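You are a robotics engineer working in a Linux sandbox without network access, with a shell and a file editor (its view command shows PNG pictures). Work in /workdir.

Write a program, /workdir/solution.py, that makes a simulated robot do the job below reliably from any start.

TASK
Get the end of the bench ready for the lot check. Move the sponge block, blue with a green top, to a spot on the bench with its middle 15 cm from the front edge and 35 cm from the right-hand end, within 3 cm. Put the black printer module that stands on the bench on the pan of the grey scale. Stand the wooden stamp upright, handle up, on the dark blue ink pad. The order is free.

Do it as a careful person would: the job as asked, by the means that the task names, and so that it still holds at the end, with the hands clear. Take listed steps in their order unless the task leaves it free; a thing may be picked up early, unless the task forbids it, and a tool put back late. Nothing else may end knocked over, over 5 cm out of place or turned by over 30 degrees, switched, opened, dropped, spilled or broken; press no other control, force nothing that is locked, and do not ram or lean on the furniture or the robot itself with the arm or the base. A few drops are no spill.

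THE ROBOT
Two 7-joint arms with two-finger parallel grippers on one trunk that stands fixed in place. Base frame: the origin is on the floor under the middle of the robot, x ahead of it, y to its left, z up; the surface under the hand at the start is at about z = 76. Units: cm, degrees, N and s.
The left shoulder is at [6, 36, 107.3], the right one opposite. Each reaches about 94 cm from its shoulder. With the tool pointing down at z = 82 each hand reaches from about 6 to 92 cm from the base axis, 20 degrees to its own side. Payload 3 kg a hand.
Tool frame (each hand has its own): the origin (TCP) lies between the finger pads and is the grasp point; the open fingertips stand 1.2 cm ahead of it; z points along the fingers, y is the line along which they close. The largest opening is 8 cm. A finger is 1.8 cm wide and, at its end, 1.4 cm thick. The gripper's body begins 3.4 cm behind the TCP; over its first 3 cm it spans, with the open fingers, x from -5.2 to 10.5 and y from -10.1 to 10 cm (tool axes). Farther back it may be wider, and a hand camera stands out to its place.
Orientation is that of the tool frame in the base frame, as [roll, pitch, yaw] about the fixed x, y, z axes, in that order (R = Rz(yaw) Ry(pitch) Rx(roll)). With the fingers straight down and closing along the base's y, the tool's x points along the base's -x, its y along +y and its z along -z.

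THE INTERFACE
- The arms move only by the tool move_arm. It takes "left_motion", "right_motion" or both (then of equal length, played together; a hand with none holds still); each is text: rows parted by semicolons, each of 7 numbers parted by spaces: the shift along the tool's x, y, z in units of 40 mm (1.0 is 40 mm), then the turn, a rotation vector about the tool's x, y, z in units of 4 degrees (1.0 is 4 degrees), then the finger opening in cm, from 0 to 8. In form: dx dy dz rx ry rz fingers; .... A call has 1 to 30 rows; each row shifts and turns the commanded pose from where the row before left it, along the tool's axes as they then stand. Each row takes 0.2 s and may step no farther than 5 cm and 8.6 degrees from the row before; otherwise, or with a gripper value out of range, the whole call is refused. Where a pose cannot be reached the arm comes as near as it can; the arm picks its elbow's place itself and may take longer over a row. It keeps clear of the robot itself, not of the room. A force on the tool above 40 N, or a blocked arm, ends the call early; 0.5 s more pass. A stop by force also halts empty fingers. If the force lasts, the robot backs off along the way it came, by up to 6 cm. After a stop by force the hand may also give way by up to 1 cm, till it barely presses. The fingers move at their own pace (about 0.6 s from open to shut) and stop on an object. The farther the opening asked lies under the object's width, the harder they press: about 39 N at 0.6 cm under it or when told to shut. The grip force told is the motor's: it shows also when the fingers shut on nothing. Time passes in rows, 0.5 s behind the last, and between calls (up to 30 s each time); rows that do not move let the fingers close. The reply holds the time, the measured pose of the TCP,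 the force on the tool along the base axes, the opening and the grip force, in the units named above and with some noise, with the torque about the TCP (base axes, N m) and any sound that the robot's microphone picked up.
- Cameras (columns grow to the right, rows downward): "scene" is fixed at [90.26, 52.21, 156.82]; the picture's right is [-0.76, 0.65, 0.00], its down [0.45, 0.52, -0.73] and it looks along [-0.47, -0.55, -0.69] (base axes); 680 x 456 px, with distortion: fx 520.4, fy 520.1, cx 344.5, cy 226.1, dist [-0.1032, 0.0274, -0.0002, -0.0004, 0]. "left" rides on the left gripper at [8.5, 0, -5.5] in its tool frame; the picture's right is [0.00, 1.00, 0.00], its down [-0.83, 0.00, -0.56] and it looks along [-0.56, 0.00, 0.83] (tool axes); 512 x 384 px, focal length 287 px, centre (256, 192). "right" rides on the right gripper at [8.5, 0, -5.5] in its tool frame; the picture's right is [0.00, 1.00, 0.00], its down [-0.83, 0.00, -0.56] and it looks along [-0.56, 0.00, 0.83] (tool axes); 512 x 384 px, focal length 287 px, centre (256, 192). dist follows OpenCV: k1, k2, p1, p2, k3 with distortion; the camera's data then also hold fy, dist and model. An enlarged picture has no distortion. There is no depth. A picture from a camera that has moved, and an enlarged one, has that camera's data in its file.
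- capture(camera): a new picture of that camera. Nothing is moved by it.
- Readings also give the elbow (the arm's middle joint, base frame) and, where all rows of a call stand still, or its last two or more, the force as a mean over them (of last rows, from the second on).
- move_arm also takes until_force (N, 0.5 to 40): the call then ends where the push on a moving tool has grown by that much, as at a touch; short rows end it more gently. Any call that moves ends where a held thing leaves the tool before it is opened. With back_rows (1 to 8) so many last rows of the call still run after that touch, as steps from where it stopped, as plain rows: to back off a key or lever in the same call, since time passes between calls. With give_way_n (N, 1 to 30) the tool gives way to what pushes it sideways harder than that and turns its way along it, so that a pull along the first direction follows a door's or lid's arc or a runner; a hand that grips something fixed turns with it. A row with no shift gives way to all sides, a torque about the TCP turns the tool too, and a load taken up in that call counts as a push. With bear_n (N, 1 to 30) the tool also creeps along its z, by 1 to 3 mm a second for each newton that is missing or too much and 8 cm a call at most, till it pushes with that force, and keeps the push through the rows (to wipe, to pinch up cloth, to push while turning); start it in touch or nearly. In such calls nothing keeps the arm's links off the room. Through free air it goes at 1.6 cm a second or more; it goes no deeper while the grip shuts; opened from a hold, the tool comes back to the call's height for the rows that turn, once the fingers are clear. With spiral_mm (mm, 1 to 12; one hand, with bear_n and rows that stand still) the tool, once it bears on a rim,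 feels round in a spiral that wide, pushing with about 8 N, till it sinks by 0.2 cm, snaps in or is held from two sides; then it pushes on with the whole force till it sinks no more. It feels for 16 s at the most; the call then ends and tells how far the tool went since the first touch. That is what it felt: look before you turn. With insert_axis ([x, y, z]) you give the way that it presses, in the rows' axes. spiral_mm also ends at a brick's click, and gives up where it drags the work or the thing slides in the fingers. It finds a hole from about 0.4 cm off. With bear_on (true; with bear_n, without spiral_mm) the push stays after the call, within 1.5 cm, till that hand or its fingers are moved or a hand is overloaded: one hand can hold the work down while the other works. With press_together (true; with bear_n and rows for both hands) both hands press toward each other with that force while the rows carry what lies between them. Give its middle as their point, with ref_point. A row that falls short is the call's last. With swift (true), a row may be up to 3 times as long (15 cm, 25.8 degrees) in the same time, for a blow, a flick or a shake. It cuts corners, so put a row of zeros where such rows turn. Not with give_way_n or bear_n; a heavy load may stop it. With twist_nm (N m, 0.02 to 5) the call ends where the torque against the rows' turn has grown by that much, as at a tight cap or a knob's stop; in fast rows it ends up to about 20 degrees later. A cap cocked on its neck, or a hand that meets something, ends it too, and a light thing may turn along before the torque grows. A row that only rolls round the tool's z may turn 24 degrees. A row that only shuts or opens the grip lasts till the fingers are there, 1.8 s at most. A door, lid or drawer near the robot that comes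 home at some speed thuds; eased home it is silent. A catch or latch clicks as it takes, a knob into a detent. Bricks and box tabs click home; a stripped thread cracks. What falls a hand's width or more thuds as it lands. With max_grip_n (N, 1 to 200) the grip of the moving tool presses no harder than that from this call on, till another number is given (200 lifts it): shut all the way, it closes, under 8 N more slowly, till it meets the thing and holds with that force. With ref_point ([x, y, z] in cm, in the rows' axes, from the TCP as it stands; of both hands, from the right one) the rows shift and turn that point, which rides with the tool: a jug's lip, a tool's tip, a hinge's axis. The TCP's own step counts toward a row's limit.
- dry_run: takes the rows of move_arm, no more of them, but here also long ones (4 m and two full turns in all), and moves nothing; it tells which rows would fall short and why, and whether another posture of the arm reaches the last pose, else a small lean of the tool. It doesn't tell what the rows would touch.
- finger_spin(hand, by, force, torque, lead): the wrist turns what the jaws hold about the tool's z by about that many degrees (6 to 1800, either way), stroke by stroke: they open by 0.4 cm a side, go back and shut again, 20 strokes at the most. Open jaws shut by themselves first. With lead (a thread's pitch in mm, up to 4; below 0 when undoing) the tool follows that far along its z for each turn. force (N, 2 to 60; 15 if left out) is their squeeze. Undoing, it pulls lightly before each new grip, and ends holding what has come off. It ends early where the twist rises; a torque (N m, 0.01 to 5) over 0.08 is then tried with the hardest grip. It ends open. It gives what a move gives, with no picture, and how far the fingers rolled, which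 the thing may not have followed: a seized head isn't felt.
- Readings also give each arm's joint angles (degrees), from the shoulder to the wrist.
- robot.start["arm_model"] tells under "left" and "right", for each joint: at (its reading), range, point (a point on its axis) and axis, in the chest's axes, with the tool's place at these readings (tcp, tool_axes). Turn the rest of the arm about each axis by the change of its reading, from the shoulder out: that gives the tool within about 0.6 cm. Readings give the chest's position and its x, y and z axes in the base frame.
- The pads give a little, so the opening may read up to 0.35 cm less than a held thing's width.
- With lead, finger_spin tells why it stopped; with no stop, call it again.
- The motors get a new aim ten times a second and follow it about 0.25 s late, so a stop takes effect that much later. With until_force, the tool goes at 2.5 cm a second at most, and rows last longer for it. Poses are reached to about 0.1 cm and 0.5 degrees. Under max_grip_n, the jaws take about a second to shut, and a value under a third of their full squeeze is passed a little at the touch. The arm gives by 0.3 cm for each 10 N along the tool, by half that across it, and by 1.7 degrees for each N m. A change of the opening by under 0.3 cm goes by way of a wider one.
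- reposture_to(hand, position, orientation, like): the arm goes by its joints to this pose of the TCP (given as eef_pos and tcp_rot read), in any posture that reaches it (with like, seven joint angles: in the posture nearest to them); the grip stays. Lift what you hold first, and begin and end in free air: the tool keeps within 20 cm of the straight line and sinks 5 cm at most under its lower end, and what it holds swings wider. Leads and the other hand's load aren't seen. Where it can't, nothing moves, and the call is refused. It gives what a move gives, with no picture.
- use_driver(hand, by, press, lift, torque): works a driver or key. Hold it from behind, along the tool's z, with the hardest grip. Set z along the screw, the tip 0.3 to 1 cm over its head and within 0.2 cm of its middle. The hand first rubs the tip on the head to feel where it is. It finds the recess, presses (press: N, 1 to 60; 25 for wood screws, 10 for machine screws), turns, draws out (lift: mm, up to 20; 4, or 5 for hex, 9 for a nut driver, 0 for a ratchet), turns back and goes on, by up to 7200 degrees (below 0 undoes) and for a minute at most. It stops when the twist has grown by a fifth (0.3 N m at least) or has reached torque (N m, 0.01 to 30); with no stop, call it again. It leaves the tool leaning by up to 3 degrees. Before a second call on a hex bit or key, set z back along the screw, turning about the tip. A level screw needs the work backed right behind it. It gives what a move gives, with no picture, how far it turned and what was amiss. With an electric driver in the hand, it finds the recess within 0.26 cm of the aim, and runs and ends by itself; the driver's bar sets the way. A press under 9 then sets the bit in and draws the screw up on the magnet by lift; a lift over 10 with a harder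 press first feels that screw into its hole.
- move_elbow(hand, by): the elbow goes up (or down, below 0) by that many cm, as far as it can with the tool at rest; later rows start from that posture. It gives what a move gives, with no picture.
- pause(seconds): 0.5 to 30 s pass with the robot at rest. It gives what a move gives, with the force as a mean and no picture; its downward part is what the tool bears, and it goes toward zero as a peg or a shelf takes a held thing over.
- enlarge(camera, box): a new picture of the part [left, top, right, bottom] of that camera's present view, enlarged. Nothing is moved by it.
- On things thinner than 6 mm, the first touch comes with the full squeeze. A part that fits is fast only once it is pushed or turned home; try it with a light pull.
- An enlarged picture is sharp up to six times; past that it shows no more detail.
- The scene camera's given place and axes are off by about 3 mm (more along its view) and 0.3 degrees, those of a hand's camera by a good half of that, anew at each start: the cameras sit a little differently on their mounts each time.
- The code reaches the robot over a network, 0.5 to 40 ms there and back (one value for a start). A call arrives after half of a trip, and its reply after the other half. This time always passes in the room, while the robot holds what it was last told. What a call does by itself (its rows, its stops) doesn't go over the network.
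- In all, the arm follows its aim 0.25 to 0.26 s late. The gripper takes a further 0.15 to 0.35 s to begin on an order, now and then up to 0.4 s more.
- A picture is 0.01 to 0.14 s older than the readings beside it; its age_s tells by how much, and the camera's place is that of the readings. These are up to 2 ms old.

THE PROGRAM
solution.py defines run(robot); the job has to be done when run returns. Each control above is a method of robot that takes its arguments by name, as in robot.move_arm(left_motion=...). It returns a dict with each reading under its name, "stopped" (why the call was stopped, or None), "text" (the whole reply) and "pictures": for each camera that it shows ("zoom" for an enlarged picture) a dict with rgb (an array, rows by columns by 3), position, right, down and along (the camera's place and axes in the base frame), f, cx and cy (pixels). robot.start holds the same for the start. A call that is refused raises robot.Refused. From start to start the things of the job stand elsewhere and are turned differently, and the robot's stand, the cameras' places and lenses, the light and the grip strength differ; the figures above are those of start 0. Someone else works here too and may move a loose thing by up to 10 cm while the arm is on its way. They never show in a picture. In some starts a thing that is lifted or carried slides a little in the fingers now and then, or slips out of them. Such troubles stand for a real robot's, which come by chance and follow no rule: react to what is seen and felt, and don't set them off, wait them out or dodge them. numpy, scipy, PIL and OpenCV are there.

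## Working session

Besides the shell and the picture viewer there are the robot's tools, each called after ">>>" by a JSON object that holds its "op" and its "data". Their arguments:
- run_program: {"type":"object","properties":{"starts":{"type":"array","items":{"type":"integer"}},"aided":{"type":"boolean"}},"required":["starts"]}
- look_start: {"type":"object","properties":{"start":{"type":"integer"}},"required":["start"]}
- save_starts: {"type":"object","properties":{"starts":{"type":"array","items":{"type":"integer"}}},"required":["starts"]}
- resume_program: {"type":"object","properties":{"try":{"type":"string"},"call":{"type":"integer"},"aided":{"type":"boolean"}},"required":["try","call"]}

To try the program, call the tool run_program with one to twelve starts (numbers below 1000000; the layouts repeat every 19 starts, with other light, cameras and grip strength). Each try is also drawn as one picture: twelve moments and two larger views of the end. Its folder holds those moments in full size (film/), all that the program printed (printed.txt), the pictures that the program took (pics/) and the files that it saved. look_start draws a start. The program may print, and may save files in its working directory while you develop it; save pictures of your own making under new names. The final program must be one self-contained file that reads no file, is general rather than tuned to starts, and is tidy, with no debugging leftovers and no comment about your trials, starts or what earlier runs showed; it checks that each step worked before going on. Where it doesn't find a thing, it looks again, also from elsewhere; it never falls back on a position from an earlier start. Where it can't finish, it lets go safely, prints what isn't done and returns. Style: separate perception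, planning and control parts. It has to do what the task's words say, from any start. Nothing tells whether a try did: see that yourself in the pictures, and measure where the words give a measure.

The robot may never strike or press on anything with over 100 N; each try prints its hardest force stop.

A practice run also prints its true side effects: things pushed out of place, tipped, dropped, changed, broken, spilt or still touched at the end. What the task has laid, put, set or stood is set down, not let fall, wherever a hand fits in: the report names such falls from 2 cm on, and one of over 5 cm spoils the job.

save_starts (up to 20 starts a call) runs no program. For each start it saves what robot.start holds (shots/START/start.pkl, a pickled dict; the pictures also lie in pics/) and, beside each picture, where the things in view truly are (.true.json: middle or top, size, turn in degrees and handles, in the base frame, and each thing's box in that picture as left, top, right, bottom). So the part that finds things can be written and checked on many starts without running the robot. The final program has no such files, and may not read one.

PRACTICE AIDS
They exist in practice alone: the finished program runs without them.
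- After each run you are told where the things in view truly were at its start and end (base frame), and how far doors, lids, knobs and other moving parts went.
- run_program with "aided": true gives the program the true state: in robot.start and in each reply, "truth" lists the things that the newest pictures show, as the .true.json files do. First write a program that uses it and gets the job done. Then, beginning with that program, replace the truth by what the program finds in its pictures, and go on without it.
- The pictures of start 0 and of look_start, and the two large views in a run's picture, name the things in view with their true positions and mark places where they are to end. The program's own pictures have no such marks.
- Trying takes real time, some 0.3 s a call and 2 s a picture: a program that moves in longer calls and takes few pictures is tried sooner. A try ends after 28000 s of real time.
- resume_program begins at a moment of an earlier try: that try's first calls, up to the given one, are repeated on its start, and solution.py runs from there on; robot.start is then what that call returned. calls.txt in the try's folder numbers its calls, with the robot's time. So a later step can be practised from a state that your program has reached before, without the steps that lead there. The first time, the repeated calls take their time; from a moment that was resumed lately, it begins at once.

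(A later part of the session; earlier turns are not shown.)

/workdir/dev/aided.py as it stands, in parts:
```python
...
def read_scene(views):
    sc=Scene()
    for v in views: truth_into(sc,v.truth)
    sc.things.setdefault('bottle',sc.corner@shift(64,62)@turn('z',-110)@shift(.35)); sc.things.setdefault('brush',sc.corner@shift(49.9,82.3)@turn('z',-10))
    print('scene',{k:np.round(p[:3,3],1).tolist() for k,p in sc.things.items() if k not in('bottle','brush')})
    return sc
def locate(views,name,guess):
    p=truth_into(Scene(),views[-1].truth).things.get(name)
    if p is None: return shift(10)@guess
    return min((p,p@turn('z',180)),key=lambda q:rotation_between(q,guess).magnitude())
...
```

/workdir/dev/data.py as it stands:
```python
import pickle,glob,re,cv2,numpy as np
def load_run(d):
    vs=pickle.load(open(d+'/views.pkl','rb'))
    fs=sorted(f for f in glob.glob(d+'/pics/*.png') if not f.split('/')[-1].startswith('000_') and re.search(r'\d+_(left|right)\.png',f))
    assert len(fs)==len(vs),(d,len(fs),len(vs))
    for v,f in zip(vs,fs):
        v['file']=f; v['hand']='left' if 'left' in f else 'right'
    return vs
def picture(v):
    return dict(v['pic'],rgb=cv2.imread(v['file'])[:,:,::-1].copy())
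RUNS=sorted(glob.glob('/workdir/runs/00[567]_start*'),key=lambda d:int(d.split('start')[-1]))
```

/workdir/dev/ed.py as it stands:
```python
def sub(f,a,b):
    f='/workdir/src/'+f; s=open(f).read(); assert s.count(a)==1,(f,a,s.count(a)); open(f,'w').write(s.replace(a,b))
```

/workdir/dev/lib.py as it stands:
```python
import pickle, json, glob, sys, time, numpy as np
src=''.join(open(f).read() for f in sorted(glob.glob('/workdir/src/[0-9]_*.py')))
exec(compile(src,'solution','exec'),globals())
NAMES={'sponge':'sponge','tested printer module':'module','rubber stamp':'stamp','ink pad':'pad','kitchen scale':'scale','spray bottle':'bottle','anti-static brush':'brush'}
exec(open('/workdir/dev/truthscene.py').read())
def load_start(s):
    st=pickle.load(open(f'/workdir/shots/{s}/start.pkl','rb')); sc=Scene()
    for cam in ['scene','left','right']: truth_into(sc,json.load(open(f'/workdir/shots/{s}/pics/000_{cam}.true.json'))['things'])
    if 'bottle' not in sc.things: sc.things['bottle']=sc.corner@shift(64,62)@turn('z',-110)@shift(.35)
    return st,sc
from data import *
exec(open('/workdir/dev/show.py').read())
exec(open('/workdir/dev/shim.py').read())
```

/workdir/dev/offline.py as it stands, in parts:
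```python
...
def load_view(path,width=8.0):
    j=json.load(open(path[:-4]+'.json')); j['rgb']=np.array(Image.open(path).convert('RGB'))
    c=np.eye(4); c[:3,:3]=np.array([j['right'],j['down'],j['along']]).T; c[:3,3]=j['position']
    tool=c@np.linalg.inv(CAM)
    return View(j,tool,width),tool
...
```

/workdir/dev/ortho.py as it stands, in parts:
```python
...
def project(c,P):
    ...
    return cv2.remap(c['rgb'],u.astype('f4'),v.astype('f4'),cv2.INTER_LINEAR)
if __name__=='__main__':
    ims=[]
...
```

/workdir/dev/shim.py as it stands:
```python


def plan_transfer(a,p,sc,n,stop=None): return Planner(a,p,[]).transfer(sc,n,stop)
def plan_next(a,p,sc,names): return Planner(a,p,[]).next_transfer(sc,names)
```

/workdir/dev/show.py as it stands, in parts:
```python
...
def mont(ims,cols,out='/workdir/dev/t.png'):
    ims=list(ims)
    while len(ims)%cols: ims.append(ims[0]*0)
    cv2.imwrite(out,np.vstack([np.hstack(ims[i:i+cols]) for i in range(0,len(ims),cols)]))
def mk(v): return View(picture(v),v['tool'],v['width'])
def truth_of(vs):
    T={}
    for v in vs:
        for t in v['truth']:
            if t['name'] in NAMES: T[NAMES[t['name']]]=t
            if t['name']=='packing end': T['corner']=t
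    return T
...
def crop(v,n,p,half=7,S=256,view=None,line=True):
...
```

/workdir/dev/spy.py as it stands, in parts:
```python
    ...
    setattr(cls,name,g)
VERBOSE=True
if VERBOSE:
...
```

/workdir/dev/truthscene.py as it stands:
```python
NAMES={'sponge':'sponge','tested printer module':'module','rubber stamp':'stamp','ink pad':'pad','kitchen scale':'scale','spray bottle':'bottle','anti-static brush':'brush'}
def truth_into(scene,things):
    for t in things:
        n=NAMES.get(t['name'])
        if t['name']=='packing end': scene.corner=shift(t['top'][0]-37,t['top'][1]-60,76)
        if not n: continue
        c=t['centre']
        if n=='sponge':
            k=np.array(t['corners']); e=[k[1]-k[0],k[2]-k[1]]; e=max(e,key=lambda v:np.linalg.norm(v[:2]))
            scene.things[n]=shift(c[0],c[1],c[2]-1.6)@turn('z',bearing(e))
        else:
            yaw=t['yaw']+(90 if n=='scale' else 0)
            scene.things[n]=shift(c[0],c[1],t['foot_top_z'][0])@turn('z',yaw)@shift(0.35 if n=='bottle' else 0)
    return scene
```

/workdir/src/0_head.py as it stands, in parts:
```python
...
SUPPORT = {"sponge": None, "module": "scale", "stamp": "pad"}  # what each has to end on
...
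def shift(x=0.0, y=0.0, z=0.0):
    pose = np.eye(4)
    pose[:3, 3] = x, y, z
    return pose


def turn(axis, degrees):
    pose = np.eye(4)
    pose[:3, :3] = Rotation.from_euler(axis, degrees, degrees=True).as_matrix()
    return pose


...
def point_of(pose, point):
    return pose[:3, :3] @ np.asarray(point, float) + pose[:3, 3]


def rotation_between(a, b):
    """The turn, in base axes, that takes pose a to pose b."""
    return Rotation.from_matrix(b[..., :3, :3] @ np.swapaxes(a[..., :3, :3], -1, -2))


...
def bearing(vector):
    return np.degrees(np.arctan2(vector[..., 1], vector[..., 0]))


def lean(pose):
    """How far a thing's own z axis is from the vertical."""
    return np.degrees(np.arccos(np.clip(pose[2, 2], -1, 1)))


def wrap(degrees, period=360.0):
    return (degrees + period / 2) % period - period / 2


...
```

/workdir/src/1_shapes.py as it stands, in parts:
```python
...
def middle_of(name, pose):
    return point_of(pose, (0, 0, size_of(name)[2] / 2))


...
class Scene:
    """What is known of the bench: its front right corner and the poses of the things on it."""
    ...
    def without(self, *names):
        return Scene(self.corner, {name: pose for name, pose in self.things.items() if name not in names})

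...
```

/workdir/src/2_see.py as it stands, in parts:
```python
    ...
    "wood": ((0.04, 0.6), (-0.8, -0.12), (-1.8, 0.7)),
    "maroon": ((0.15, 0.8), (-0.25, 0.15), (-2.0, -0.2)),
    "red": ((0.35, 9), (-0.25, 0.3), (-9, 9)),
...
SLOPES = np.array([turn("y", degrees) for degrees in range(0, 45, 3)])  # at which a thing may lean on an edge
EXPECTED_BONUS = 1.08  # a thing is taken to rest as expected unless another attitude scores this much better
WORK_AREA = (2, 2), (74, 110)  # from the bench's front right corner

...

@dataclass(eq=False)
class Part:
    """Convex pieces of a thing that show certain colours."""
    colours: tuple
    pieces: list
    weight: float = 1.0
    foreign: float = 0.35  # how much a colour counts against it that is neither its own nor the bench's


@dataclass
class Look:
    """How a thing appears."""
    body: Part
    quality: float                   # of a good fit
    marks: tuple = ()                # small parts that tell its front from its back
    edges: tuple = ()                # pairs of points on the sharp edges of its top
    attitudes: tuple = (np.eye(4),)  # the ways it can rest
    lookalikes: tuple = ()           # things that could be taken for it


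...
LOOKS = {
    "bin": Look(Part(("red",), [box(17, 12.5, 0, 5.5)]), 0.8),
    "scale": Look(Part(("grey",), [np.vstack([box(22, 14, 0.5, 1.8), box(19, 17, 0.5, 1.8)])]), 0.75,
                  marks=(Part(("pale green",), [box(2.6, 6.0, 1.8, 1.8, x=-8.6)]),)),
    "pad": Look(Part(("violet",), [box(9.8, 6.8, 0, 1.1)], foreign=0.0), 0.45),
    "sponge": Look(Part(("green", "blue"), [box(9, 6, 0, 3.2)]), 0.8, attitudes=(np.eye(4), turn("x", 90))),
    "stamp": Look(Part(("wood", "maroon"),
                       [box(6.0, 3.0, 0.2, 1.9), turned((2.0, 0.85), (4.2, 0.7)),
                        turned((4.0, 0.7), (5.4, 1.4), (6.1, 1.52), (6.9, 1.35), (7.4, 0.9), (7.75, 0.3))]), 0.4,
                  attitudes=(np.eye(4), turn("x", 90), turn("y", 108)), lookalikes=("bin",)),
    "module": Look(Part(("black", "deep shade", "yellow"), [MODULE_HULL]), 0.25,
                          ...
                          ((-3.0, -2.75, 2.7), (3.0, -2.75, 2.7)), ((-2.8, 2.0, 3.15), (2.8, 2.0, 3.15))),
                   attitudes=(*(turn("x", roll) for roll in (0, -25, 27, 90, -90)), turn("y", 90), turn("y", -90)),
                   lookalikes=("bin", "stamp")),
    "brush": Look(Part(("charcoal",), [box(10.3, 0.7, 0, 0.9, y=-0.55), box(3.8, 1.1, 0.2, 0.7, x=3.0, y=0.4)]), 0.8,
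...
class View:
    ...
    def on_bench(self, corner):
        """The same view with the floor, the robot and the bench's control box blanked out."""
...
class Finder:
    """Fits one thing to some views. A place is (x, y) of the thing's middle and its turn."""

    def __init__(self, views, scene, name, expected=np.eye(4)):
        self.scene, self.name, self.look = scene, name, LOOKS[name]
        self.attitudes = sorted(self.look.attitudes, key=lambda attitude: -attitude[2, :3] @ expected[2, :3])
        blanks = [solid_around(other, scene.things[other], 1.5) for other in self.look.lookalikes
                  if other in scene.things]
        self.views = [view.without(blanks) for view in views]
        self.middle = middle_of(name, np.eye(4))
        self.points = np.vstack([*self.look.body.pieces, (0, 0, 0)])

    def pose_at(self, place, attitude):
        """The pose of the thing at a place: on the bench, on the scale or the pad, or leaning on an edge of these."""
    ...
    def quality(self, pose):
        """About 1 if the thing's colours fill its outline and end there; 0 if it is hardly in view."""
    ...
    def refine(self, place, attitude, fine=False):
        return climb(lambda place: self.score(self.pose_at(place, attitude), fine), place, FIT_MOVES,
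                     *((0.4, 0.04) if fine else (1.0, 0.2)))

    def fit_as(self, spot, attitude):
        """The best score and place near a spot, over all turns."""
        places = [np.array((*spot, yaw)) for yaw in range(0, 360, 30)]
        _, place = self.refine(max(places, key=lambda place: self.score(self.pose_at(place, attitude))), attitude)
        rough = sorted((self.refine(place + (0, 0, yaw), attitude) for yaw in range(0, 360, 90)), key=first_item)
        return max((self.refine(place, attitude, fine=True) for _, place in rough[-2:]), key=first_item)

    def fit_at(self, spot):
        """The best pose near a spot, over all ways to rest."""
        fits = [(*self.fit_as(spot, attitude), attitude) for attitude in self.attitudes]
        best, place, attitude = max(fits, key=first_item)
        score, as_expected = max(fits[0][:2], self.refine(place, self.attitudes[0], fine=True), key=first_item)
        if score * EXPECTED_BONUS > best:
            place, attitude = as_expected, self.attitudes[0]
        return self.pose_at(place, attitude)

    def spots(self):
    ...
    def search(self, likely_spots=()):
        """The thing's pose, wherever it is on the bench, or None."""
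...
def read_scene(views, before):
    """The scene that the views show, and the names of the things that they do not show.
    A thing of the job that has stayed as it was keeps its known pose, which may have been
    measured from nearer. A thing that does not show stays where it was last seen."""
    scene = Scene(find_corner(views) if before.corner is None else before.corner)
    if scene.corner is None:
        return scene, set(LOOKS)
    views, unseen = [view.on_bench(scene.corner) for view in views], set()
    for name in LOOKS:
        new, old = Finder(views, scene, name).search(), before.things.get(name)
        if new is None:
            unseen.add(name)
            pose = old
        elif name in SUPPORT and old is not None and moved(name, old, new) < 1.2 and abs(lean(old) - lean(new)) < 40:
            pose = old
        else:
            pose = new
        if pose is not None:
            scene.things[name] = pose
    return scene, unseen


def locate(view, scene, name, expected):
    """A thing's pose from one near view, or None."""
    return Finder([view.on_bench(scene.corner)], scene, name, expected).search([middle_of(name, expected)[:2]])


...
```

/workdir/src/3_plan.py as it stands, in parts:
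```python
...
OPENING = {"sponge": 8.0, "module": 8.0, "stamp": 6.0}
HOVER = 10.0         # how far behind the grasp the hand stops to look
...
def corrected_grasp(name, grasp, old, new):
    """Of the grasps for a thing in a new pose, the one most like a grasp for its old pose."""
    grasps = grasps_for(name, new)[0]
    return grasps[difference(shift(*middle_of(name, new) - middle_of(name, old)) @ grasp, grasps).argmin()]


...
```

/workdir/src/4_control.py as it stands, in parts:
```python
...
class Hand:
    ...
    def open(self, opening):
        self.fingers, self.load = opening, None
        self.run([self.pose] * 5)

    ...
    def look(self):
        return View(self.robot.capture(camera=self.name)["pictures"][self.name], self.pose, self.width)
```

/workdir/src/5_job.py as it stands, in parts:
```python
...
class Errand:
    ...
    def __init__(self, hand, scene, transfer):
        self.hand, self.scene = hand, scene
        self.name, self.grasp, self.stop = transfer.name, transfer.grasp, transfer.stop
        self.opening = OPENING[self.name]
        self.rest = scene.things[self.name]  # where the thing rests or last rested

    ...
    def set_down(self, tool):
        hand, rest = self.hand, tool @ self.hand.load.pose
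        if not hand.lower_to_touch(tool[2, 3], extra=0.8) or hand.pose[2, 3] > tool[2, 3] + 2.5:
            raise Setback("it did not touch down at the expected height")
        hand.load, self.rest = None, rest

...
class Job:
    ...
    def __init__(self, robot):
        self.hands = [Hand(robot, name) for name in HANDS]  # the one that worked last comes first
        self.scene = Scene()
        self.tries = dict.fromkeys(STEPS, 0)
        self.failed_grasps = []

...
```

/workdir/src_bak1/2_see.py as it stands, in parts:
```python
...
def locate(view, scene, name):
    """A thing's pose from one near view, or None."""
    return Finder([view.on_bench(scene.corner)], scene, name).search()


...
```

```bash
cd /workdir; cat > dev/t16.py <<'E'
import sys; sys.path.insert(0,'/workdir/dev')
from lib import *
d='/workdir/runs/032_start49'
vs=load_run(d)
sc,un=read_scene([mk(v) for v in vs[50:54]],Scene()); print(un)
old=sc.things['stamp']; print(old.round(2))
ims=[]
for i in (49,54,55,60,65,66,71,72):
    v=vs[i]; view=mk(v); s=sc.without('stamp')
    f=Finder([view.on_bench(s.corner)],s,'stamp',old); p=f.fit_at(middle_of('stamp',old)[:2])
    print(i,middle_of('stamp',p).round(1),round(lean(p)),round(f.quality(p),2),round(f.quality(old),2))
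    ims+=crop(v,'stamp',p,view=f.views[0])
mont(ims,4)
d='/workdir/runs/032_start55'
vs=load_run(d)
sc,un=read_scene([mk(v) for v in vs[44:48]],Scene()); print(un)
old=sc.things['stamp']; print(old.round(2))
for i in (43,48,53,58,63,68):
    v=vs[i]; view=mk(v); s=sc.without('stamp')
    p=locate(view,s,'stamp',old); g=v['tool']@shift(z=HOVER)
    c=corrected_grasp('stamp',g,old,p)
    print(i,middle_of('stamp',p).round(1),round(lean(p)),round(bearing(p[:3,2])),'grasp',g[:3,3].round(1),c[:3,3].round(1),np.degrees(rotation_between(g,c).magnitude()).round(), round(bearing(g[:3,1])))
E
OMP_NUM_THREADS=1 python dev/t16.py
```

```text
set()
[[ 0.81 -0.    0.58 56.62]
 [ 0.58  0.   -0.81 -3.29]
 [ 0.    1.    0.   77.52]
 [ 0.    0.    0.    1.  ]]
49 [56.  -4.9 77.5] 90 0.45 0.43
54 [59.  -6.1 77.5] 90 0.61 0.4
55 [58.9 -6.  77.5] 90 0.49 0.29
60 [59.  -6.1 77.5] 90 0.53 0.31
65 [59.1 -6.3 77.5] 90 0.75 0.51
66 [58.9 -6.1 77.5] 90 0.57 0.37
71 [58.9 -6.  77.5] 90 0.6 0.41
72 [58.5 -5.9 77.5] 90 0.62 0.46
set()
[[ 0.   -1.    0.   41.9 ]
 [ 1.    0.    0.   15.41]
 [ 0.    0.    1.   76.  ]
 [ 0.    0.    0.    1.  ]]
43 [42.2 15.9 78.2] 108 90 grasp [42.1 18.1 77.8] [42.2 17.9 77.8] 0.0 -180
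48 [42.1 16.1 78.2] 108 91 grasp [42.2 15.3 82.2] [42.  18.2 78.3] 63.0 90
53 [42.  16.1 78.2] 108 91 grasp [42.3 15.5 82. ] [42.  18.2 78.3] 43.0 69
58 [42.1 16.2 78.2] 108 94 grasp [42.1 15.4 82.1] [42.  18.2 78.3] 49.0 110
63 [42.  16.2 78.2] 108 90 grasp [41.9 14.9 82.3] [41.9 18.4 78.2] 5.0 30
68 [41.9 16.3 78.2] 108 90 grasp [42.4 15.6 82.1] [41.9 18.4 78.2] 25.0 50
```

View /workdir/dev/t.png

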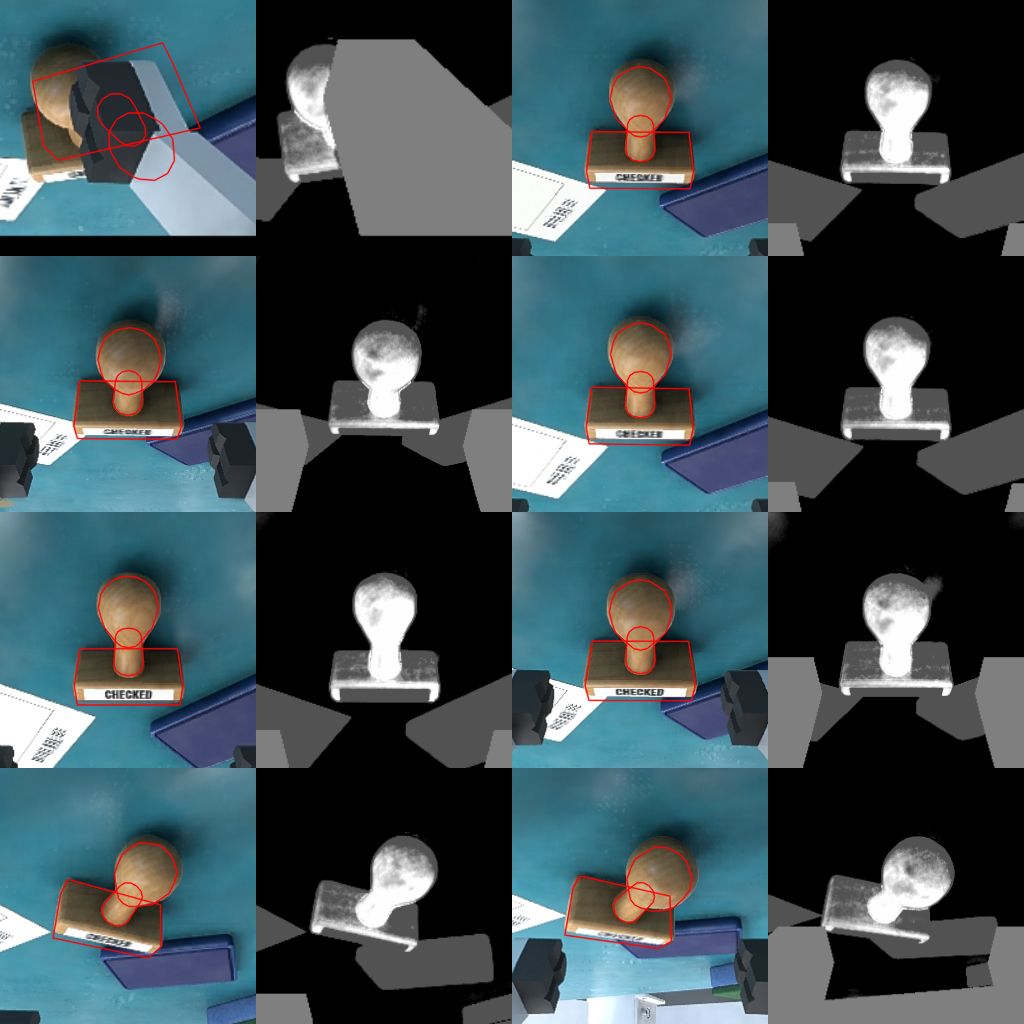

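```bash
cd /workdir; cat > dev/t17.py <<'E'
import sys; sys.path.insert(0,'/workdir/dev')
from lib import *
d='/workdir/runs/032_start49'
vs=load_run(d)
sc,un=read_scene([mk(v) for v in vs[50:54]],Scene())
old=sc.things['stamp']
for i in (54,55,65,71):
    v=vs[i]; view=mk(v); s=sc.without('stamp')
    f=Finder([view.on_bench(s.corner)],s,'stamp',old); p=f.fit_at(middle_of('stamp',old)[:2])
    for x in (-2,2):
        uv=view.project(point_of(p,(x,0,1.9))).astype(int); print(i,view.shades[:,uv[1]-4:uv[1]+5,uv[0]-4:uv[0]+5].mean(axis=(1,2)).round(2),picture(v)['rgb'][uv[1],uv[0]])
d='/workdir/runs/032_start55'
vs=load_run(d)
ims=[]
for a in (29,37,44,49,54):
    views=[mk(v) for v in vs[a:a+4]]
    sc,un=read_scene(views,Scene())
    f=Finder([v.on_bench(sc.corner) for v in views],sc.without('stamp'),'stamp')
    spot=middle_of('stamp',sc.things['stamp'])[:2]
    r=[f.fit_as(spot,at) for at in f.attitudes]
    print(a,[(round(s),p.round(1).tolist(),round(f.quality(f.pose_at(p,at)),2)) for (s,p),at in zip(r,f.attitudes)])
    if a==44:
        for v,view in zip(vs[a:a+4],f.views):
            ims+=crop(v,'stamp',f.pose_at(r[0][1],f.attitudes[0]),view=view)[:1]+crop(v,'stamp',f.pose_at(r[2][1],f.attitudes[2]),view=view)
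mont(ims,6)
E
OMP_NUM_THREADS=1 python dev/t17.py
```

```text
54 [-0.03 -0.26 -0.81] [51 47 34]
54 [-0.02 -0.26 -0.51] [66 60 42]
55 [-0.05 -0.25 -0.64] [53 50 37]
55 [-0.03 -0.26 -0.38] [71 66 49]
65 [-0.02 -0.26 -0.92] [45 41 30]
65 [-0.01 -0.26 -0.54] [72 66 49]
71 [-0.06 -0.25 -0.77] [58 55 42]
71 [-0.01 -0.27 -0.5 ] [75 67 48]
29 [(1767, [56.3, -9.0, 81.0], np.float32(0.8)), (1929, [56.5, -10.1, 332.1], np.float32(0.87)), (2860, [55.9, -10.1, 617.7], np.float32(1.74))]
37 [(1748, [56.5, -9.1, 261.2], np.float32(0.81)), (1901, [56.5, -10.2, 331.4], np.float32(0.86)), (2851, [56.0, -10.1, 258.8], np.float32(1.76))]
44 [(966, [41.9, 15.4, 90.0], np.float32(1.51)), (572, [41.9, 15.7, 0.0], np.float32(0.64)), (1040, [41.9, 16.6, 450.3], np.float32(1.65))]
49 [(950, [42.0, 15.5, 90.7], np.float32(1.52)), (554, [41.8, 15.8, 0.7], np.float32(0.64)), (1011, [41.8, 16.5, 450.0], np.float32(1.63))]
54 [(946, [42.0, 15.4, 90.0], np.float32(1.51)), (556, [41.8, 15.7, 0.0], np.float32(0.63)), (1005, [41.7, 16.5, 451.7], np.float32(1.6))]
```

View /workdir/dev/t.png

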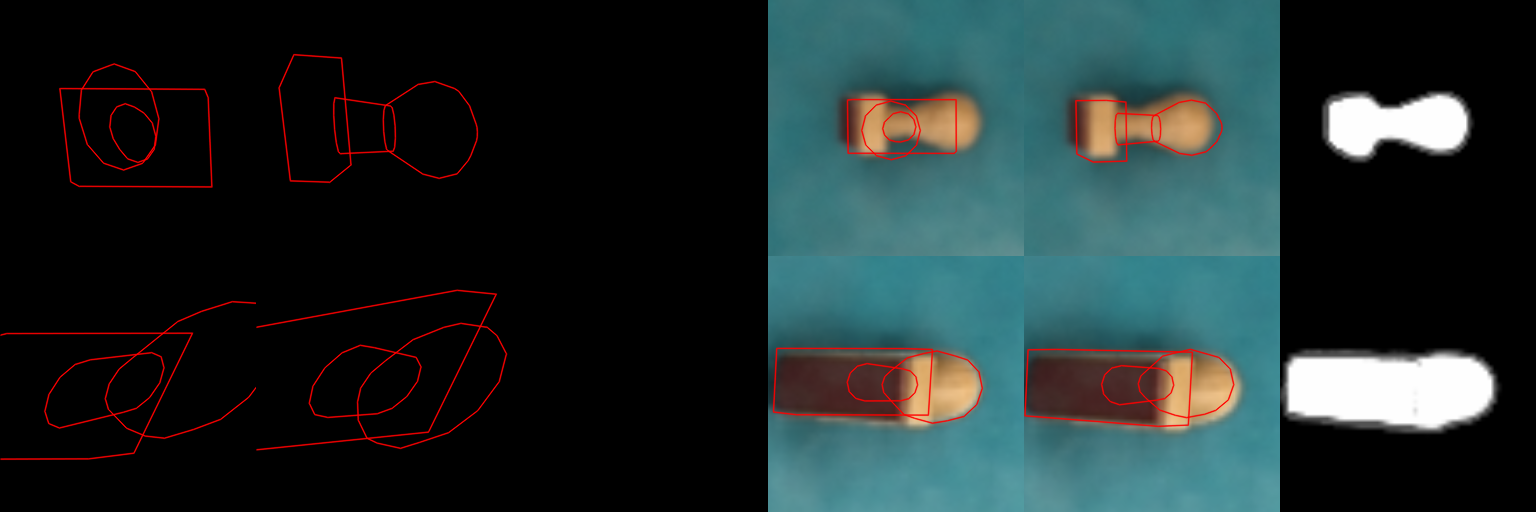

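```bash
cd /workdir; cat dev/ed.py; cat > /tmp/e.py <<'E'
import sys; sys.path.insert(0,'/workdir/dev')
from ed import sub
sub('2_see.py','''    "maroon": (''','''    "shaded wood": ((-0.11, 0.6), (-0.8, -0.18), (-1.8, -0.25)),
    "maroon": (''')
sub('2_see.py','Part(("wood", "maroon"),','Part(("wood", "shaded wood", "maroon"),')
sub('2_see.py','''        new, old = Finder(views, scene, name).search(), before.things.get(name)
''','''        old = before.things.get(name)
        new = Finder(views, scene, name, before.things.get(name, np.eye(4))).search()
''')
E
cat > dev/t18.py <<'E'
import sys; sys.path.insert(0,'/workdir/dev')
from lib import *
from multiprocessing import Pool
def one(d):
    vs=load_run(d); sc,un=read_scene([mk(v) for v in vs[:4]],Scene()); out=[]
    for i,v in enumerate(vs):
        if v['tool'][2,3]>100 or not v['truth']: continue
        t=truth_of([v]).get('stamp')
        if not t or np.linalg.norm(np.subtract(t['centre'],v['tool'][:3,3]))>15 or abs(v['width']-6)>.2: continue
        s=sc.without('stamp','module','sponge'); tilt=t.get('tilt') or 0
        at=LOOKS['stamp'].attitudes[0 if tilt<45 else 1 if tilt<99 else 2]
        f=Finder([mk(v).on_bench(s.corner)],s,'stamp',at); p=f.fit_at(np.array(t['centre'][:2]))
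        out.append((d[-2:],i,tilt,round(lean(p)),round(float(np.linalg.norm((middle_of('stamp',p)-t['centre'])[:2])),2),round(float(f.quality(p)),2)))
    return out
if __name__=='__main__':
    R=sum(Pool(2).map(one,sorted(glob.glob('/workdir/runs/032_*')),1),[]); pickle.dump(R,open(sys.argv[1],'wb'))
E
export OMP_NUM_THREADS=1; python dev/t18.py /tmp/a.pkl; python /tmp/e.py; python dev/t18.py /tmp/b.pkl; python - <<'E'
import pickle,numpy as np
A,B=[pickle.load(open(f'/tmp/{k}.pkl','rb')) for k in 'ab']
for a,b in zip(A,B):
    if a[2]>5 or min(a[5],b[5])<1 or max(a[4],b[4])>.3: print(a,b[3:])
print(len(A),np.mean([a[4] for a in A]),np.mean([a[4] for a in B]),np.mean([a[5] for a in A]),np.mean([a[5] for a in B]))
E
```

```text
def sub(f,a,b):
    f='/workdir/src/'+f; s=open(f).read(); assert s.count(a)==1,(f,a,s.count(a)); open(f,'w').write(s.replace(a,b))
('49', 42, 0, 0, 0.31, 1.91) (0, 0.31, 1.93)
('49', 48, 89, 90, 0.19, 1.11) (90, 0.16, 1.62)
('49', 49, 89, 90, 3.46, 0.45) (90, 0.48, 1.5)
('49', 54, 89, 90, 0.55, 0.6) (90, 0.29, 1.48)
('49', 55, 89, 90, 0.77, 0.49) (90, 0.25, 1.5)
('49', 60, 89, 90, 0.4, 0.55) (90, 0.23, 1.47)
('49', 65, 89, 90, 0.39, 0.75) (90, 0.25, 1.54)
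('49', 66, 89, 90, 0.53, 0.57) (90, 0.26, 1.52)
('49', 71, 89, 90, 0.58, 0.6) (90, 0.36, 1.52)
('49', 72, 89, 90, 0.85, 0.62) (90, 0.29, 1.39)
('53', 45, 89, 90, 0.33, 1.35) (90, 0.28, 1.89)
('53', 46, 89, 90, 0.29, 1.11) (90, 0.11, 1.77)
('53', 48, 0, 0, 0.43, 0.99) (0, 0.43, 0.99)
('54', 36, 0, 0, 0.5, 1.0) (0, 0.5, 1.2)
('55', 33, 108, 108, 0.74, 1.45) (108, 0.25, 1.99)
('55', 34, 108, 108, 1.02, 1.59) (108, 0.33, 2.12)
('55', 36, 108, 108, 0.65, 1.48) (108, 0.25, 2.01)
('55', 41, 108, 108, 0.25, 1.95) (108, 0.25, 1.95)
('55', 42, 108, 108, 0.16, 1.77) (108, 0.16, 1.77)
('55', 43, 108, 108, 0.33, 1.9) (108, 0.33, 1.9)
('55', 48, 108, 108, 0.1, 1.85) (108, 0.1, 1.85)
('55', 53, 108, 108, 0.16, 1.84) (108, 0.16, 1.84)
('55', 58, 108, 108, 0.08, 1.86) (108, 0.05, 1.86)
('55', 63, 108, 108, 0.14, 1.74) (108, 0.14, 1.74)
('55', 68, 108, 108, 0.22, 1.65) (108, 0.22, 1.65)
('56', 39, 0, 0, 0.45, 1.9) (0, 0.46, 2.12)
('56', 40, 0, 0, 0.48, 1.7) (0, 0.46, 2.1)
('56', 46, 0, 0, 0.5, 2.06) (0, 0.5, 2.09)
('56', 47, 0, 0, 0.46, 2.01) (0, 0.5, 2.07)
('56', 49, 0, 0, 0.47, 2.08) (0, 0.47, 2.09)
53 0.36056603773584905 0.22830188679245278 1.6160377358490567 1.8507547169811325
```

```bash
cd /workdir; cat > dev/t19.py <<'E'
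import sys; sys.path.insert(0,'/workdir/dev')
from lib import *
from multiprocessing import Pool
def one(d):
    vs=load_run(d); sc,un=read_scene([mk(v) for v in vs[:4]],Scene()); out=[]
    for i,v in enumerate(vs):
        if v['tool'][2,3]>100 or not v['truth']: continue
        t=truth_of([v]).get('module')
        if not t or np.linalg.norm(np.subtract(t['centre'],v['tool'][:3,3]))>15 or v['width']<7.5: continue
        s=sc.without('module','sponge'); tilt=t.get('tilt') or 0
        if tilt not in (0,25,26) : continue
        view=mk(v); f=Finder([view.on_bench(s.corner)],s,'module'); r=[f.fit_as(np.array(t['centre'][:2]),at) for at in LOOKS['module'].attitudes[:3]]
        ray=np.array(t['centre'])-view.origin; az=wrap(bearing(ray)-t['yaw']); el=np.degrees(np.arctan2(-ray[2],np.linalg.norm(ray[:2])))
        out.append((d[-2:],i,tilt,'az',round(az),'el',round(el),'d',round(np.linalg.norm(ray)),'z',round(t['centre'][2],1),round(r[0][0]),[round(float(x[0]/r[0][0]),2) for x in r[1:]]))
    return out
if __name__=='__main__':
    R=sum(Pool(2).map(one,sorted(glob.glob('/workdir/runs/032_*')),1),[])
    for r in sorted(R,key=lambda r:(r[2]>0,r[4])): print(*r)
E
OMP_NUM_THREADS=1 python dev/t19.py
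```

```text
53 4 0 az -180 el 62 d 18 z 77.6 14340 [0.74, 0.66]
53 5 0 az -180 el 52 d 14 z 77.6 20345 [0.63, 0.57]
54 4 0 az -179 el 62 d 18 z 77.6 14649 [0.75, 0.63]
70 51 0 az -179 el 51 d 14 z 77.6 24046 [0.84, 0.61]
48 4 0 az -178 el 62 d 18 z 77.6 15164 [0.75, 0.62]
48 5 0 az -178 el 52 d 14 z 77.6 21113 [0.74, 0.58]
49 5 0 az -177 el 50 d 14 z 77.6 23023 [0.73, 0.56]
54 5 0 az -177 el 51 d 14 z 77.6 20310 [0.68, 0.53]
54 14 0 az -173 el 74 d 19 z 79.4 15734 [0.9, 0.73]
70 4 0 az -116 el 88 d 18 z 77.6 18040 [0.87, 0.75]
48 11 0 az -91 el 60 d 18 z 77.6 13850 [0.7, 0.72]
48 14 0 az -90 el 62 d 18 z 79.4 13881 [0.74, 0.78]
48 12 0 az -89 el 52 d 14 z 77.6 22386 [0.6, 0.69]
69 6 0 az -27 el 56 d 21 z 77.6 9237 [0.67, 0.53]
55 4 0 az -5 el 61 d 18 z 77.6 15469 [0.76, 0.63]
56 5 0 az -2 el 51 d 14 z 77.6 23733 [0.69, 0.4]
70 5 0 az -2 el 81 d 14 z 77.6 32484 [0.81, 0.7]
55 5 0 az -1 el 52 d 14 z 77.6 23077 [0.65, 0.37]
56 4 0 az -1 el 62 d 18 z 77.6 14851 [0.73, 0.6]
52 4 0 az 0 el 62 d 19 z 77.6 14727 [0.77, 0.59]
69 4 0 az 0 el 61 d 18 z 77.6 15654 [0.72, 0.51]
52 5 0 az 1 el 54 d 14 z 77.6 24936 [0.73, 0.52]
69 5 0 az 2 el 52 d 14 z 77.6 25353 [0.65, 0.5]
69 12 0 az 2 el 67 d 14 z 77.6 29870 [0.79, 0.65]
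69 11 0 az 5 el 76 d 18 z 77.6 18117 [0.8, 0.71]
56 57 0 az 85 el 79 d 19 z 79.4 11637 [0.88, 0.92]
70 23 0 az 87 el 77 d 19 z 77.6 15756 [0.81, 0.88]
49 22 0 az 91 el 52 d 18 z 79.4 16769 [0.64, 0.9]
69 27 0 az 91 el 84 d 18 z 79.4 14568 [0.84, 0.8]
48 6 0 az 173 el 52 d 22 z 77.6 8382 [0.64, 0.67]
49 4 0 az 174 el 61 d 18 z 77.6 14864 [0.75, 0.71]
70 53 0 az 178 el 61 d 18 z 79.4 14754 [0.83, 0.79]
70 50 0 az 180 el 62 d 18 z 77.6 14370 [0.82, 0.65]
70 17 25 az -93 el 51 d 14 z 77.8 21121 [1.5, 1.1]
70 16 25 az -88 el 62 d 18 z 77.8 13805 [1.41, 0.75]
70 11 25 az -5 el 47 d 19 z 77.8 9135 [1.37, 0.78]
52 19 25 az 88 el 78 d 18 z 79.6 15302 [0.97, 0.84]
53 19 25 az 88 el 72 d 19 z 79.6 10372 [1.02, 0.92]
49 19 25 az 89 el 77 d 18 z 79.6 14074 [1.01, 0.85]
49 20 25 az 93 el 65 d 14 z 79.6 23526 [0.98, 0.76]
70 6 25 az 134 el 89 d 22 z 77.8 10166 [1.03, 0.86]
55 14 25 az 142 el 88 d 18 z 79.6 15634 [1.02, 0.82]
49 14 25 az 180 el 62 d 18 z 79.6 11308 [1.12, 0.87]
```

```bash
cd /workdir; cat dev/offline.py; cat > dev/t20.py <<'E'
import sys; sys.path.insert(0,'/workdir/dev')
from lib import *
from multiprocessing import Pool
def one(d):
    vs=load_run(d); sc,un=read_scene([mk(v) for v in vs[:4]],Scene()); out=[]; i=0; seen=set()
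    while i<len(vs)-3:
        if not all(v['tool'][2,3]>110 for v in vs[i:i+4]): i+=1; continue
        group=vs[i:i+4]; i+=4; T=truth_of([dict(v,truth=v['truth'] or []) for v in group])
        for n in ('module','stamp'):
            t=T.get(n)
            if not t: continue
            key=(n,*np.round(t['centre']),t.get('tilt'))
            if key in seen: continue
            seen.add(key); s=sc.without('module','sponge','stamp')
            if n=='module' and 'stamp' in T: s.things['stamp']=shift(*T['stamp']['centre'])@shift(z=-3.9)
            f=Finder([mk(v).on_bench(s.corner) for v in group],s,n); r=[f.fit_as(np.array(t['centre'][:2]),at) for at in LOOKS[n].attitudes]
            out.append((n,t.get('tilt') or 0,d[-2:],i,'z',round(t['centre'][2],1),round(r[0][0]),[round(float(x[0]/r[0][0]),2) for x in r[1:]]))
    return out
if __name__=='__main__':
    R=sum(Pool(2).map(one,sorted(glob.glob('/workdir/runs/032_*')),1),[])
    for r in sorted(R): print(*r)
E
OMP_NUM_THREADS=1 python dev/t20.py
```

```text
import sys, json, numpy as np
from PIL import Image
sys.path.insert(0,'/workdir')
exec(''.join(open(f).read() for f in sorted(__import__('glob').glob('/workdir/src/[0-9]_*.py'))))
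CAM=np.eye(4); CAM[:3,:3]=np.array([[0,1,0],[-0.829,0,-0.559],[-0.559,0,0.829]]).T; CAM[:3,3]=(8.5,0,-5.5)
def load_view(path,width=8.0):
    j=json.load(open(path[:-4]+'.json')); j['rgb']=np.array(Image.open(path).convert('RGB'))
    c=np.eye(4); c[:3,:3]=np.array([j['right'],j['down'],j['along']]).T; c[:3,3]=j['position']
    tool=c@np.linalg.inv(CAM)
    return View(j,tool,width),tool
exec(open('/workdir/dev/shim.py').read())
module 0 48 4 z 77.6 2914 [0.85, 0.86, 0.67, 0.62, 0.52, 0.46]
module 0 48 11 z 77.6 4459 [0.86, 0.83, 0.6, 0.65, 0.53, 0.5]
module 0 48 19 z 79.4 4701 [0.88, 0.75, 0.49, 0.57, 0.53, 0.48]
module 0 49 4 z 77.6 4062 [0.93, 0.85, 0.67, 0.5, 0.78, 0.73]
module 0 49 27 z 79.4 4688 [0.83, 0.99, 0.64, 0.63, 0.69, 0.62]
module 0 52 4 z 77.6 4793 [0.92, 0.68, 0.53, 0.59, 0.61, 0.6]
module 0 53 4 z 77.6 2932 [0.78, 0.79, 0.61, 0.58, 0.46, 0.41]
module 0 54 4 z 77.6 2989 [1.01, 0.91, 0.68, 0.76, 0.58, 0.49]
module 0 54 19 z 79.4 4670 [0.91, 0.77, 0.55, 0.62, 0.57, 0.58]
module 0 55 4 z 77.6 2665 [0.84, 0.94, 0.66, 0.64, 0.61, 0.57]
module 0 56 4 z 77.6 4284 [0.78, 0.83, 0.74, 0.81, 0.57, 0.54]
module 0 56 62 z 79.4 4501 [0.83, 0.76, 0.58, 0.57, 0.53, 0.55]
module 0 69 4 z 77.6 3960 [0.87, 0.89, 0.62, 0.57, 0.57, 0.56]
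module 0 69 11 z 77.6 4923 [0.91, 0.72, 0.56, 0.59, 0.62, 0.58]
module 0 69 32 z 79.4 3815 [0.96, 0.78, 0.59, 0.63, 0.52, 0.6]
module 0 70 4 z 77.6 1806 [0.89, 0.89, 0.74, 0.57, 0.84, 0.69]
module 0 70 23 z 77.6 3066 [0.9, 0.84, 0.73, 0.67, 0.6, 0.55]
module 0 70 58 z 79.4 4639 [0.85, 0.93, 0.7, 0.64, 0.66, 0.67]
module 16 54 11 z 78.5 6422 [0.88, 0.71, 0.64, 0.56, 0.6, 0.6]
module 21 49 11 z 78.7 5075 [0.96, 0.87, 0.71, 0.67, 0.65, 0.6]
module 24 55 11 z 78.7 5259 [1.01, 0.79, 0.54, 0.67, 0.66, 0.69]
module 25 49 19 z 79.6 4294 [0.9, 0.99, 0.67, 0.64, 0.69, 0.64]
module 25 52 24 z 79.6 3110 [1.18, 0.71, 0.71, 0.75, 0.73, 0.72]
module 25 53 24 z 79.6 4242 [0.97, 0.83, 0.75, 0.78, 0.52, 0.74]
module 25 55 19 z 79.6 3017 [1.12, 0.81, 0.78, 0.76, 0.81, 0.78]
module 25 70 11 z 77.8 1567 [0.87, 0.76, 0.6, 0.62, 0.72, 0.61]
module 35 52 11 z 78.7 4221 [1.15, 0.8, 0.58, 0.66, 0.57, 0.56]
module 35 53 11 z 78.7 6756 [0.98, 0.87, 0.68, 0.73, 0.64, 0.6]
module 36 69 18 z 78.1 5738 [1.15, 0.91, 0.7, 0.86, 0.7, 0.68]
module 42 56 32 z 78.9 3672 [0.92, 0.85, 0.64, 0.67, 0.77, 0.76]
module 45 56 25 z 78.9 3446 [0.94, 0.78, 0.73, 0.7, 0.79, 0.78]
module 49 56 11 z 78.5 3979 [1.01, 0.75, 0.81, 0.78, 0.7, 0.7]
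stamp 0 48 4 z 79.9 1236 [0.66, 0.54]
stamp 0 48 34 z 81.1 1830 [0.68, 0.73]
stamp 0 49 4 z 79.9 1558 [0.54, 0.79]
stamp 0 49 79 z 81.1 2569 [0.71, 0.83]
stamp 0 52 4 z 79.9 895 [0.51, 0.67]
stamp 0 52 39 z 81.1 2654 [0.65, 0.82]
stamp 0 53 4 z 79.9 1912 [0.44, 0.7]
stamp 0 53 53 z 81.1 2662 [0.71, 0.68]
stamp 0 54 4 z 79.9 1095 [0.58, 0.72]
stamp 0 54 41 z 81.1 2520 [0.64, 0.8]
stamp 0 55 4 z 79.9 2565 [0.59, 0.61]
stamp 0 56 4 z 79.9 859 [0.43, 0.68]
stamp 0 56 46 z 79.9 1599 [0.52, 0.72]
stamp 0 56 54 z 81.1 1872 [0.71, 0.81]
stamp 0 69 4 z 79.9 771 [0.44, 0.75]
stamp 0 69 54 z 81.1 2206 [0.66, 0.78]
stamp 0 70 4 z 79.9 1205 [0.56, 0.56]
stamp 0 70 50 z 81.1 2529 [0.71, 0.77]
stamp 1 69 46 z 79.9 2099 [0.5, 0.77]
stamp 1 70 42 z 79.9 2276 [0.64, 0.74]
stamp 89 49 48 z 77.6 445 [3.46, 2.06]
stamp 89 49 54 z 77.6 684 [2.67, 1.87]
stamp 89 53 45 z 77.6 813 [2.44, 1.85]
stamp 108 55 33 z 78.2 1770 [1.09, 1.62]
stamp 108 55 48 z 78.2 971 [0.59, 1.08]
```

```bash
cd /workdir; cat > /tmp/e.py <<'E'
import sys; sys.path.insert(0,'/workdir/dev')
from ed import sub
sub('2_see.py','''EXPECTED_BONUS = 1.08  # a thing is taken to rest as expected unless another attitude scores this much better
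''','''EXPECTED_BONUS = 1.14  # from afar, a thing is taken to rest as before unless another attitude scores this much better
''')
sub('2_see.py','''@dataclass
class Look:''','''@dataclass
class Attitude:
    """A way to rest: a turn from the upright, and a weight that makes up for a poorer match of the shape."""
    pose: np.ndarray
    weight: float = 1.0


UPRIGHT, ON_SIDE = Attitude(np.eye(4)), Attitude(turn("x", 90))


@dataclass
class Look:''')
sub('2_see.py','''    quality: float                   # of a good fit
    marks: tuple = ()                # small parts that tell its front from its back
    edges: tuple = ()                # pairs of points on the sharp edges of its top
    attitudes: tuple = (np.eye(4),)  # the ways it can rest
    lookalikes: tuple = ()           # things that could be taken for it
''','''    quality: float          # of a good fit
    marks: tuple = ()       # small parts that tell its front from its back
    edges: tuple = ()       # pairs of points on the sharp edges of its top
    attitudes: tuple = (UPRIGHT,)
    lookalikes: tuple = ()  # things that could be taken for it
''')
sub('2_see.py','attitudes=(np.eye(4), turn("x", 90))),','attitudes=(UPRIGHT, ON_SIDE)),')
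sub('2_see.py','attitudes=(np.eye(4), turn("x", 90), turn("y", 108)),','attitudes=(UPRIGHT, ON_SIDE, Attitude(turn("y", 108))),')
sub('2_see.py','''attitudes=(*(turn("x", roll) for roll in (0, -25, 27, 90, -90)), turn("y", 90), turn("y", -90)),
''','''attitudes=(UPRIGHT, ON_SIDE, Attitude(turn("x", -25), weight=1.055),
                              *(Attitude(turn(*tip)) for tip in (("x", 27), ("x", -90), ("y", 90), ("y", -90)))),
''')
sub('2_see.py','''    def __init__(self, views, scene, name, expected=np.eye(4)):
        self.scene, self.name, self.look = scene, name, LOOKS[name]
        self.attitudes = sorted(self.look.attitudes, key=lambda attitude: -attitude[2, :3] @ expected[2, :3])
''','''    def __init__(self, views, scene, name, expected=None):
        self.scene, self.name, self.look = scene, name, LOOKS[name]
        self.attitudes = np.array([attitude.pose for attitude in self.look.attitudes])
        self.weights = np.array([attitude.weight for attitude in self.look.attitudes])
        if expected is not None:
            self.weights[np.argmax(self.attitudes[:, 2, :3] @ expected[2, :3])] *= EXPECTED_BONUS
''')
sub('2_see.py','''        fits = [(*self.fit_as(spot, attitude), attitude) for attitude in self.attitudes]
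        best, place, attitude = max(fits, key=first_item)
        score, as_expected = max(fits[0][:2], self.refine(place, self.attitudes[0], fine=True), key=first_item)
        if score * EXPECTED_BONUS > best:
            place, attitude = as_expected, self.attitudes[0]
        return self.pose_at(place, attitude)
''','''        fits = [self.fit_as(spot, attitude) for attitude in self.attitudes]
        _, lead = max(fits, key=first_item)
        scores, places = zip(*(max(fit, self.refine(lead, attitude, fine=True), key=first_item)
                               for fit, attitude in zip(fits, self.attitudes)))
        best = np.argmax(self.weights * scores)
        return self.pose_at(places[best], self.attitudes[best])
''')
sub('2_see.py','''Finder([view.on_bench(scene.corner)], scene, name, expected).search(''','''Finder([view.on_bench(scene.corner)], scene, name).search(''')
sub('5_job.py','extra=0.8)','extra=1.5)')
E
python /tmp/e.py; cat > dev/t21.py <<'E'
import sys; sys.path.insert(0,'/workdir/dev')
from lib import *
from multiprocessing import Pool
def one(d):
    vs=load_run(d); t0=time.time(); sc,un=read_scene([mk(v) for v in vs[:4]],Scene()); out=[('survey',d[-2:],round(time.time()-t0,1),un,[round(lean(sc.things[n])) for n in SUPPORT])]
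    for i,v in enumerate(vs):
        if v['tool'][2,3]>100 or not v['truth']: continue
        for n in SUPPORT:
            t=truth_of([v]).get(n)
            if not t or np.linalg.norm(np.subtract(t['centre'],v['tool'][:3,3]))>14 or abs(v['width']-OPENING[n])>.3: continue
            t0=time.time(); p=locate(mk(v),sc.without(*SUPPORT),n,shift(*t['centre'])); tilt=t.get('tilt') or 0
            e=p is not None and round(float(np.linalg.norm((middle_of(n,p)-t['centre'])[:2])),1)
            out.append((n,d[-2:],i,tilt,p is not None and round(lean(p)),e,round(time.time()-t0,1)))
    return out
if __name__=='__main__':
    R=sum(Pool(2).map(one,sorted(glob.glob(sys.argv[1])),1),[])
    for r in R:
        if r[0]=='survey' or r[4] is False or abs(r[3]-r[4])>5 or r[5]>.6: print(*r)
    for n in SUPPORT: print(n,sum(r[0]==n for r in R),np.mean([r[5] for r in R if r[0]==n]).round(2),np.mean([r[6] for r in R if r[0]==n]).round(1))
E
OMP_NUM_THREADS=1 python dev/t21.py '/workdir/runs/032_*'
```

```text
survey 48 3.7 set() [0, 0, 0]
survey 49 3.8 set() [0, 0, 0]
module 49 6 21 15 0.4 1.3
module 49 11 21 15 0.5 1.3
module 49 12 21 15 0.1 1.2
survey 52 3.9 set() [0, 0, 0]
survey 53 4.2 set() [0, 0, 0]
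module 53 6 35 21 0.2 1.5
module 53 11 35 41 0.1 1.3
module 53 16 35 43 0.2 1.4
module 53 17 35 41 0.1 1.5
survey 54 4.1 set() [0, 0, 0]
module 54 6 16 25 0.4 1.6
survey 55 4.3 set() [0, 0, 0]
module 55 6 24 15 0.3 1.4
module 55 11 24 31 0.1 1.7
module 55 12 24 31 0.1 1.7
survey 56 4.4 set() [0, 0, 0]
module 56 6 49 34 0.8 1.5
module 56 11 49 34 0.3 1.6
module 56 12 49 34 0.3 1.6
module 56 18 49 34 0.3 1.5
module 56 19 49 34 0.3 1.5
module 56 20 45 51 0.3 1.4
module 56 25 45 33 0.2 1.4
module 56 27 42 48 0.5 1.4
survey 69 4.0 set() [0, 0, 0]
module 69 13 36 15 0.4 1.4
module 69 18 36 25 0.1 1.6
module 69 19 36 25 0.0 1.5
module 69 24 36 25 0.2 1.6
survey 70 3.7 set() [0, 0, 0]
sponge 36 0.22 0.1
module 74 0.23 1.1
stamp 51 0.23 0.3
```

```bash
cd /workdir; cat > dev/t22.py <<'E'
import sys,glob,re; sys.path.insert(0,'/workdir/dev')
from offline import *
from multiprocessing import Pool
def one(d):
    fs=sorted(f for f in glob.glob(d+'/pics/*.png') if not f.split('/')[-1].startswith('000_'))
    V=[load_view(f) for f in fs]; sc,un=read_scene([v for v,_ in V[:4]],Scene()); out=[]
    end,_=read_scene([v for v,_ in V[-4:]],Scene(sc.corner))
    spots=[middle_of('module',sc.things['module']),middle_of('module',end.things['module'])]
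    for k,(f,(v,tool)) in enumerate(zip(fs,V)):
        for j,spot in enumerate(spots):
            if 4<np.linalg.norm(tool[:3,3]-spot)<12 and np.linalg.norm(point_of(tool,(0,0,5))-spot)<6.5 and (j==1 or k<6):
                F=Finder([v.on_bench(sc.corner)],sc.without('module'),'module'); r=[F.fit_as(spot[:2],a)[0] for a in F.attitudes[:4]]
                p=F.fit_at(spot[:2])
                out.append((f[-13:-4],j,[round(float(x/r[0]),2) for x in r[2:]],round(lean(p))))
    return d[-3:],[round(lean(s.things[n])) for s in (sc,end) for n in SUPPORT],out
if __name__=='__main__':
    for r in Pool(2).map(one,sorted(glob.glob(sys.argv[1])),1): print(*r)
E
OMP_NUM_THREADS=1 python dev/t22.py '/workdir/runs/033_*'; (cat src/[0-9]_*.py; sed 's/^VERBOSE=True/VERBOSE=False/' dev/spy.py; cat dev/sab3.py) > solution.py
```

```text
130 [0, 0, 0, 0, 0, 0] [('020_right', 0, [0.76, 0.62], 0), ('022_right', 0, [0.67, 0.51], 0), ('036_right', 1, [0.8, 0.71], 0)]
131 [0, 0, 0, 0, 0, 0] [('021_right', 0, [0.75, 0.62], 0), ('023_right', 0, [0.7, 0.49], 0), ('038_right', 1, [0.83, 0.71], 0)]
132 [0, 0, 0, 0, 0, 0] [('021_right', 0, [0.75, 0.59], 0), ('023_right', 0, [0.8, 0.47], 0), ('037_right', 1, [0.83, 0.66], 0)]
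133 [0, 0, 0, 0, 0, 0] [('020_right', 0, [0.8, 0.64], 0), ('022_right', 0, [0.82, 0.62], 0), ('037_right', 1, [0.84, 0.74], 0)]
134 [0, 0, 0, 0, 0, 0] [('021_right', 0, [0.77, 0.68], 0), ('023_right', 0, [0.72, 0.58], 0), ('105_right', 1, [0.85, 0.82], 0)]
135 [0, 0, 0, 0, 0, 0] [('022_right', 0, [0.73, 0.6], 0), ('024_right', 0, [0.66, 0.51], 0), ('039_right', 1, [0.82, 0.66], 0)]
136 [0, 0, 0, 0, 0, 0] [('021_right', 0, [0.71, 0.63], 0), ('023_right', 0, [0.7, 0.55], 0), ('038_right', 1, [0.79, 0.76], 0)]
137 [0, 0, 0, 0, 0, 0] [('022_right', 0, [0.79, 0.61], 0), ('024_right', 0, [0.7, 0.55], 0), ('039_right', 1, [0.78, 0.67], 0)]
138 [0, 0, 0, 0, 0, 0] [('021_right', 0, [0.72, 0.54], 0), ('023_right', 0, [0.64, 0.57], 0), ('037_right', 1, [0.81, 0.67], 0)]
139 [0, 0, 0, 0, 0, 0] [('021_right', 0, [0.73, 0.53], 0), ('023_right', 0, [0.67, 0.6], 0), ('066_right', 1, [0.95, 0.69], 25)]
```

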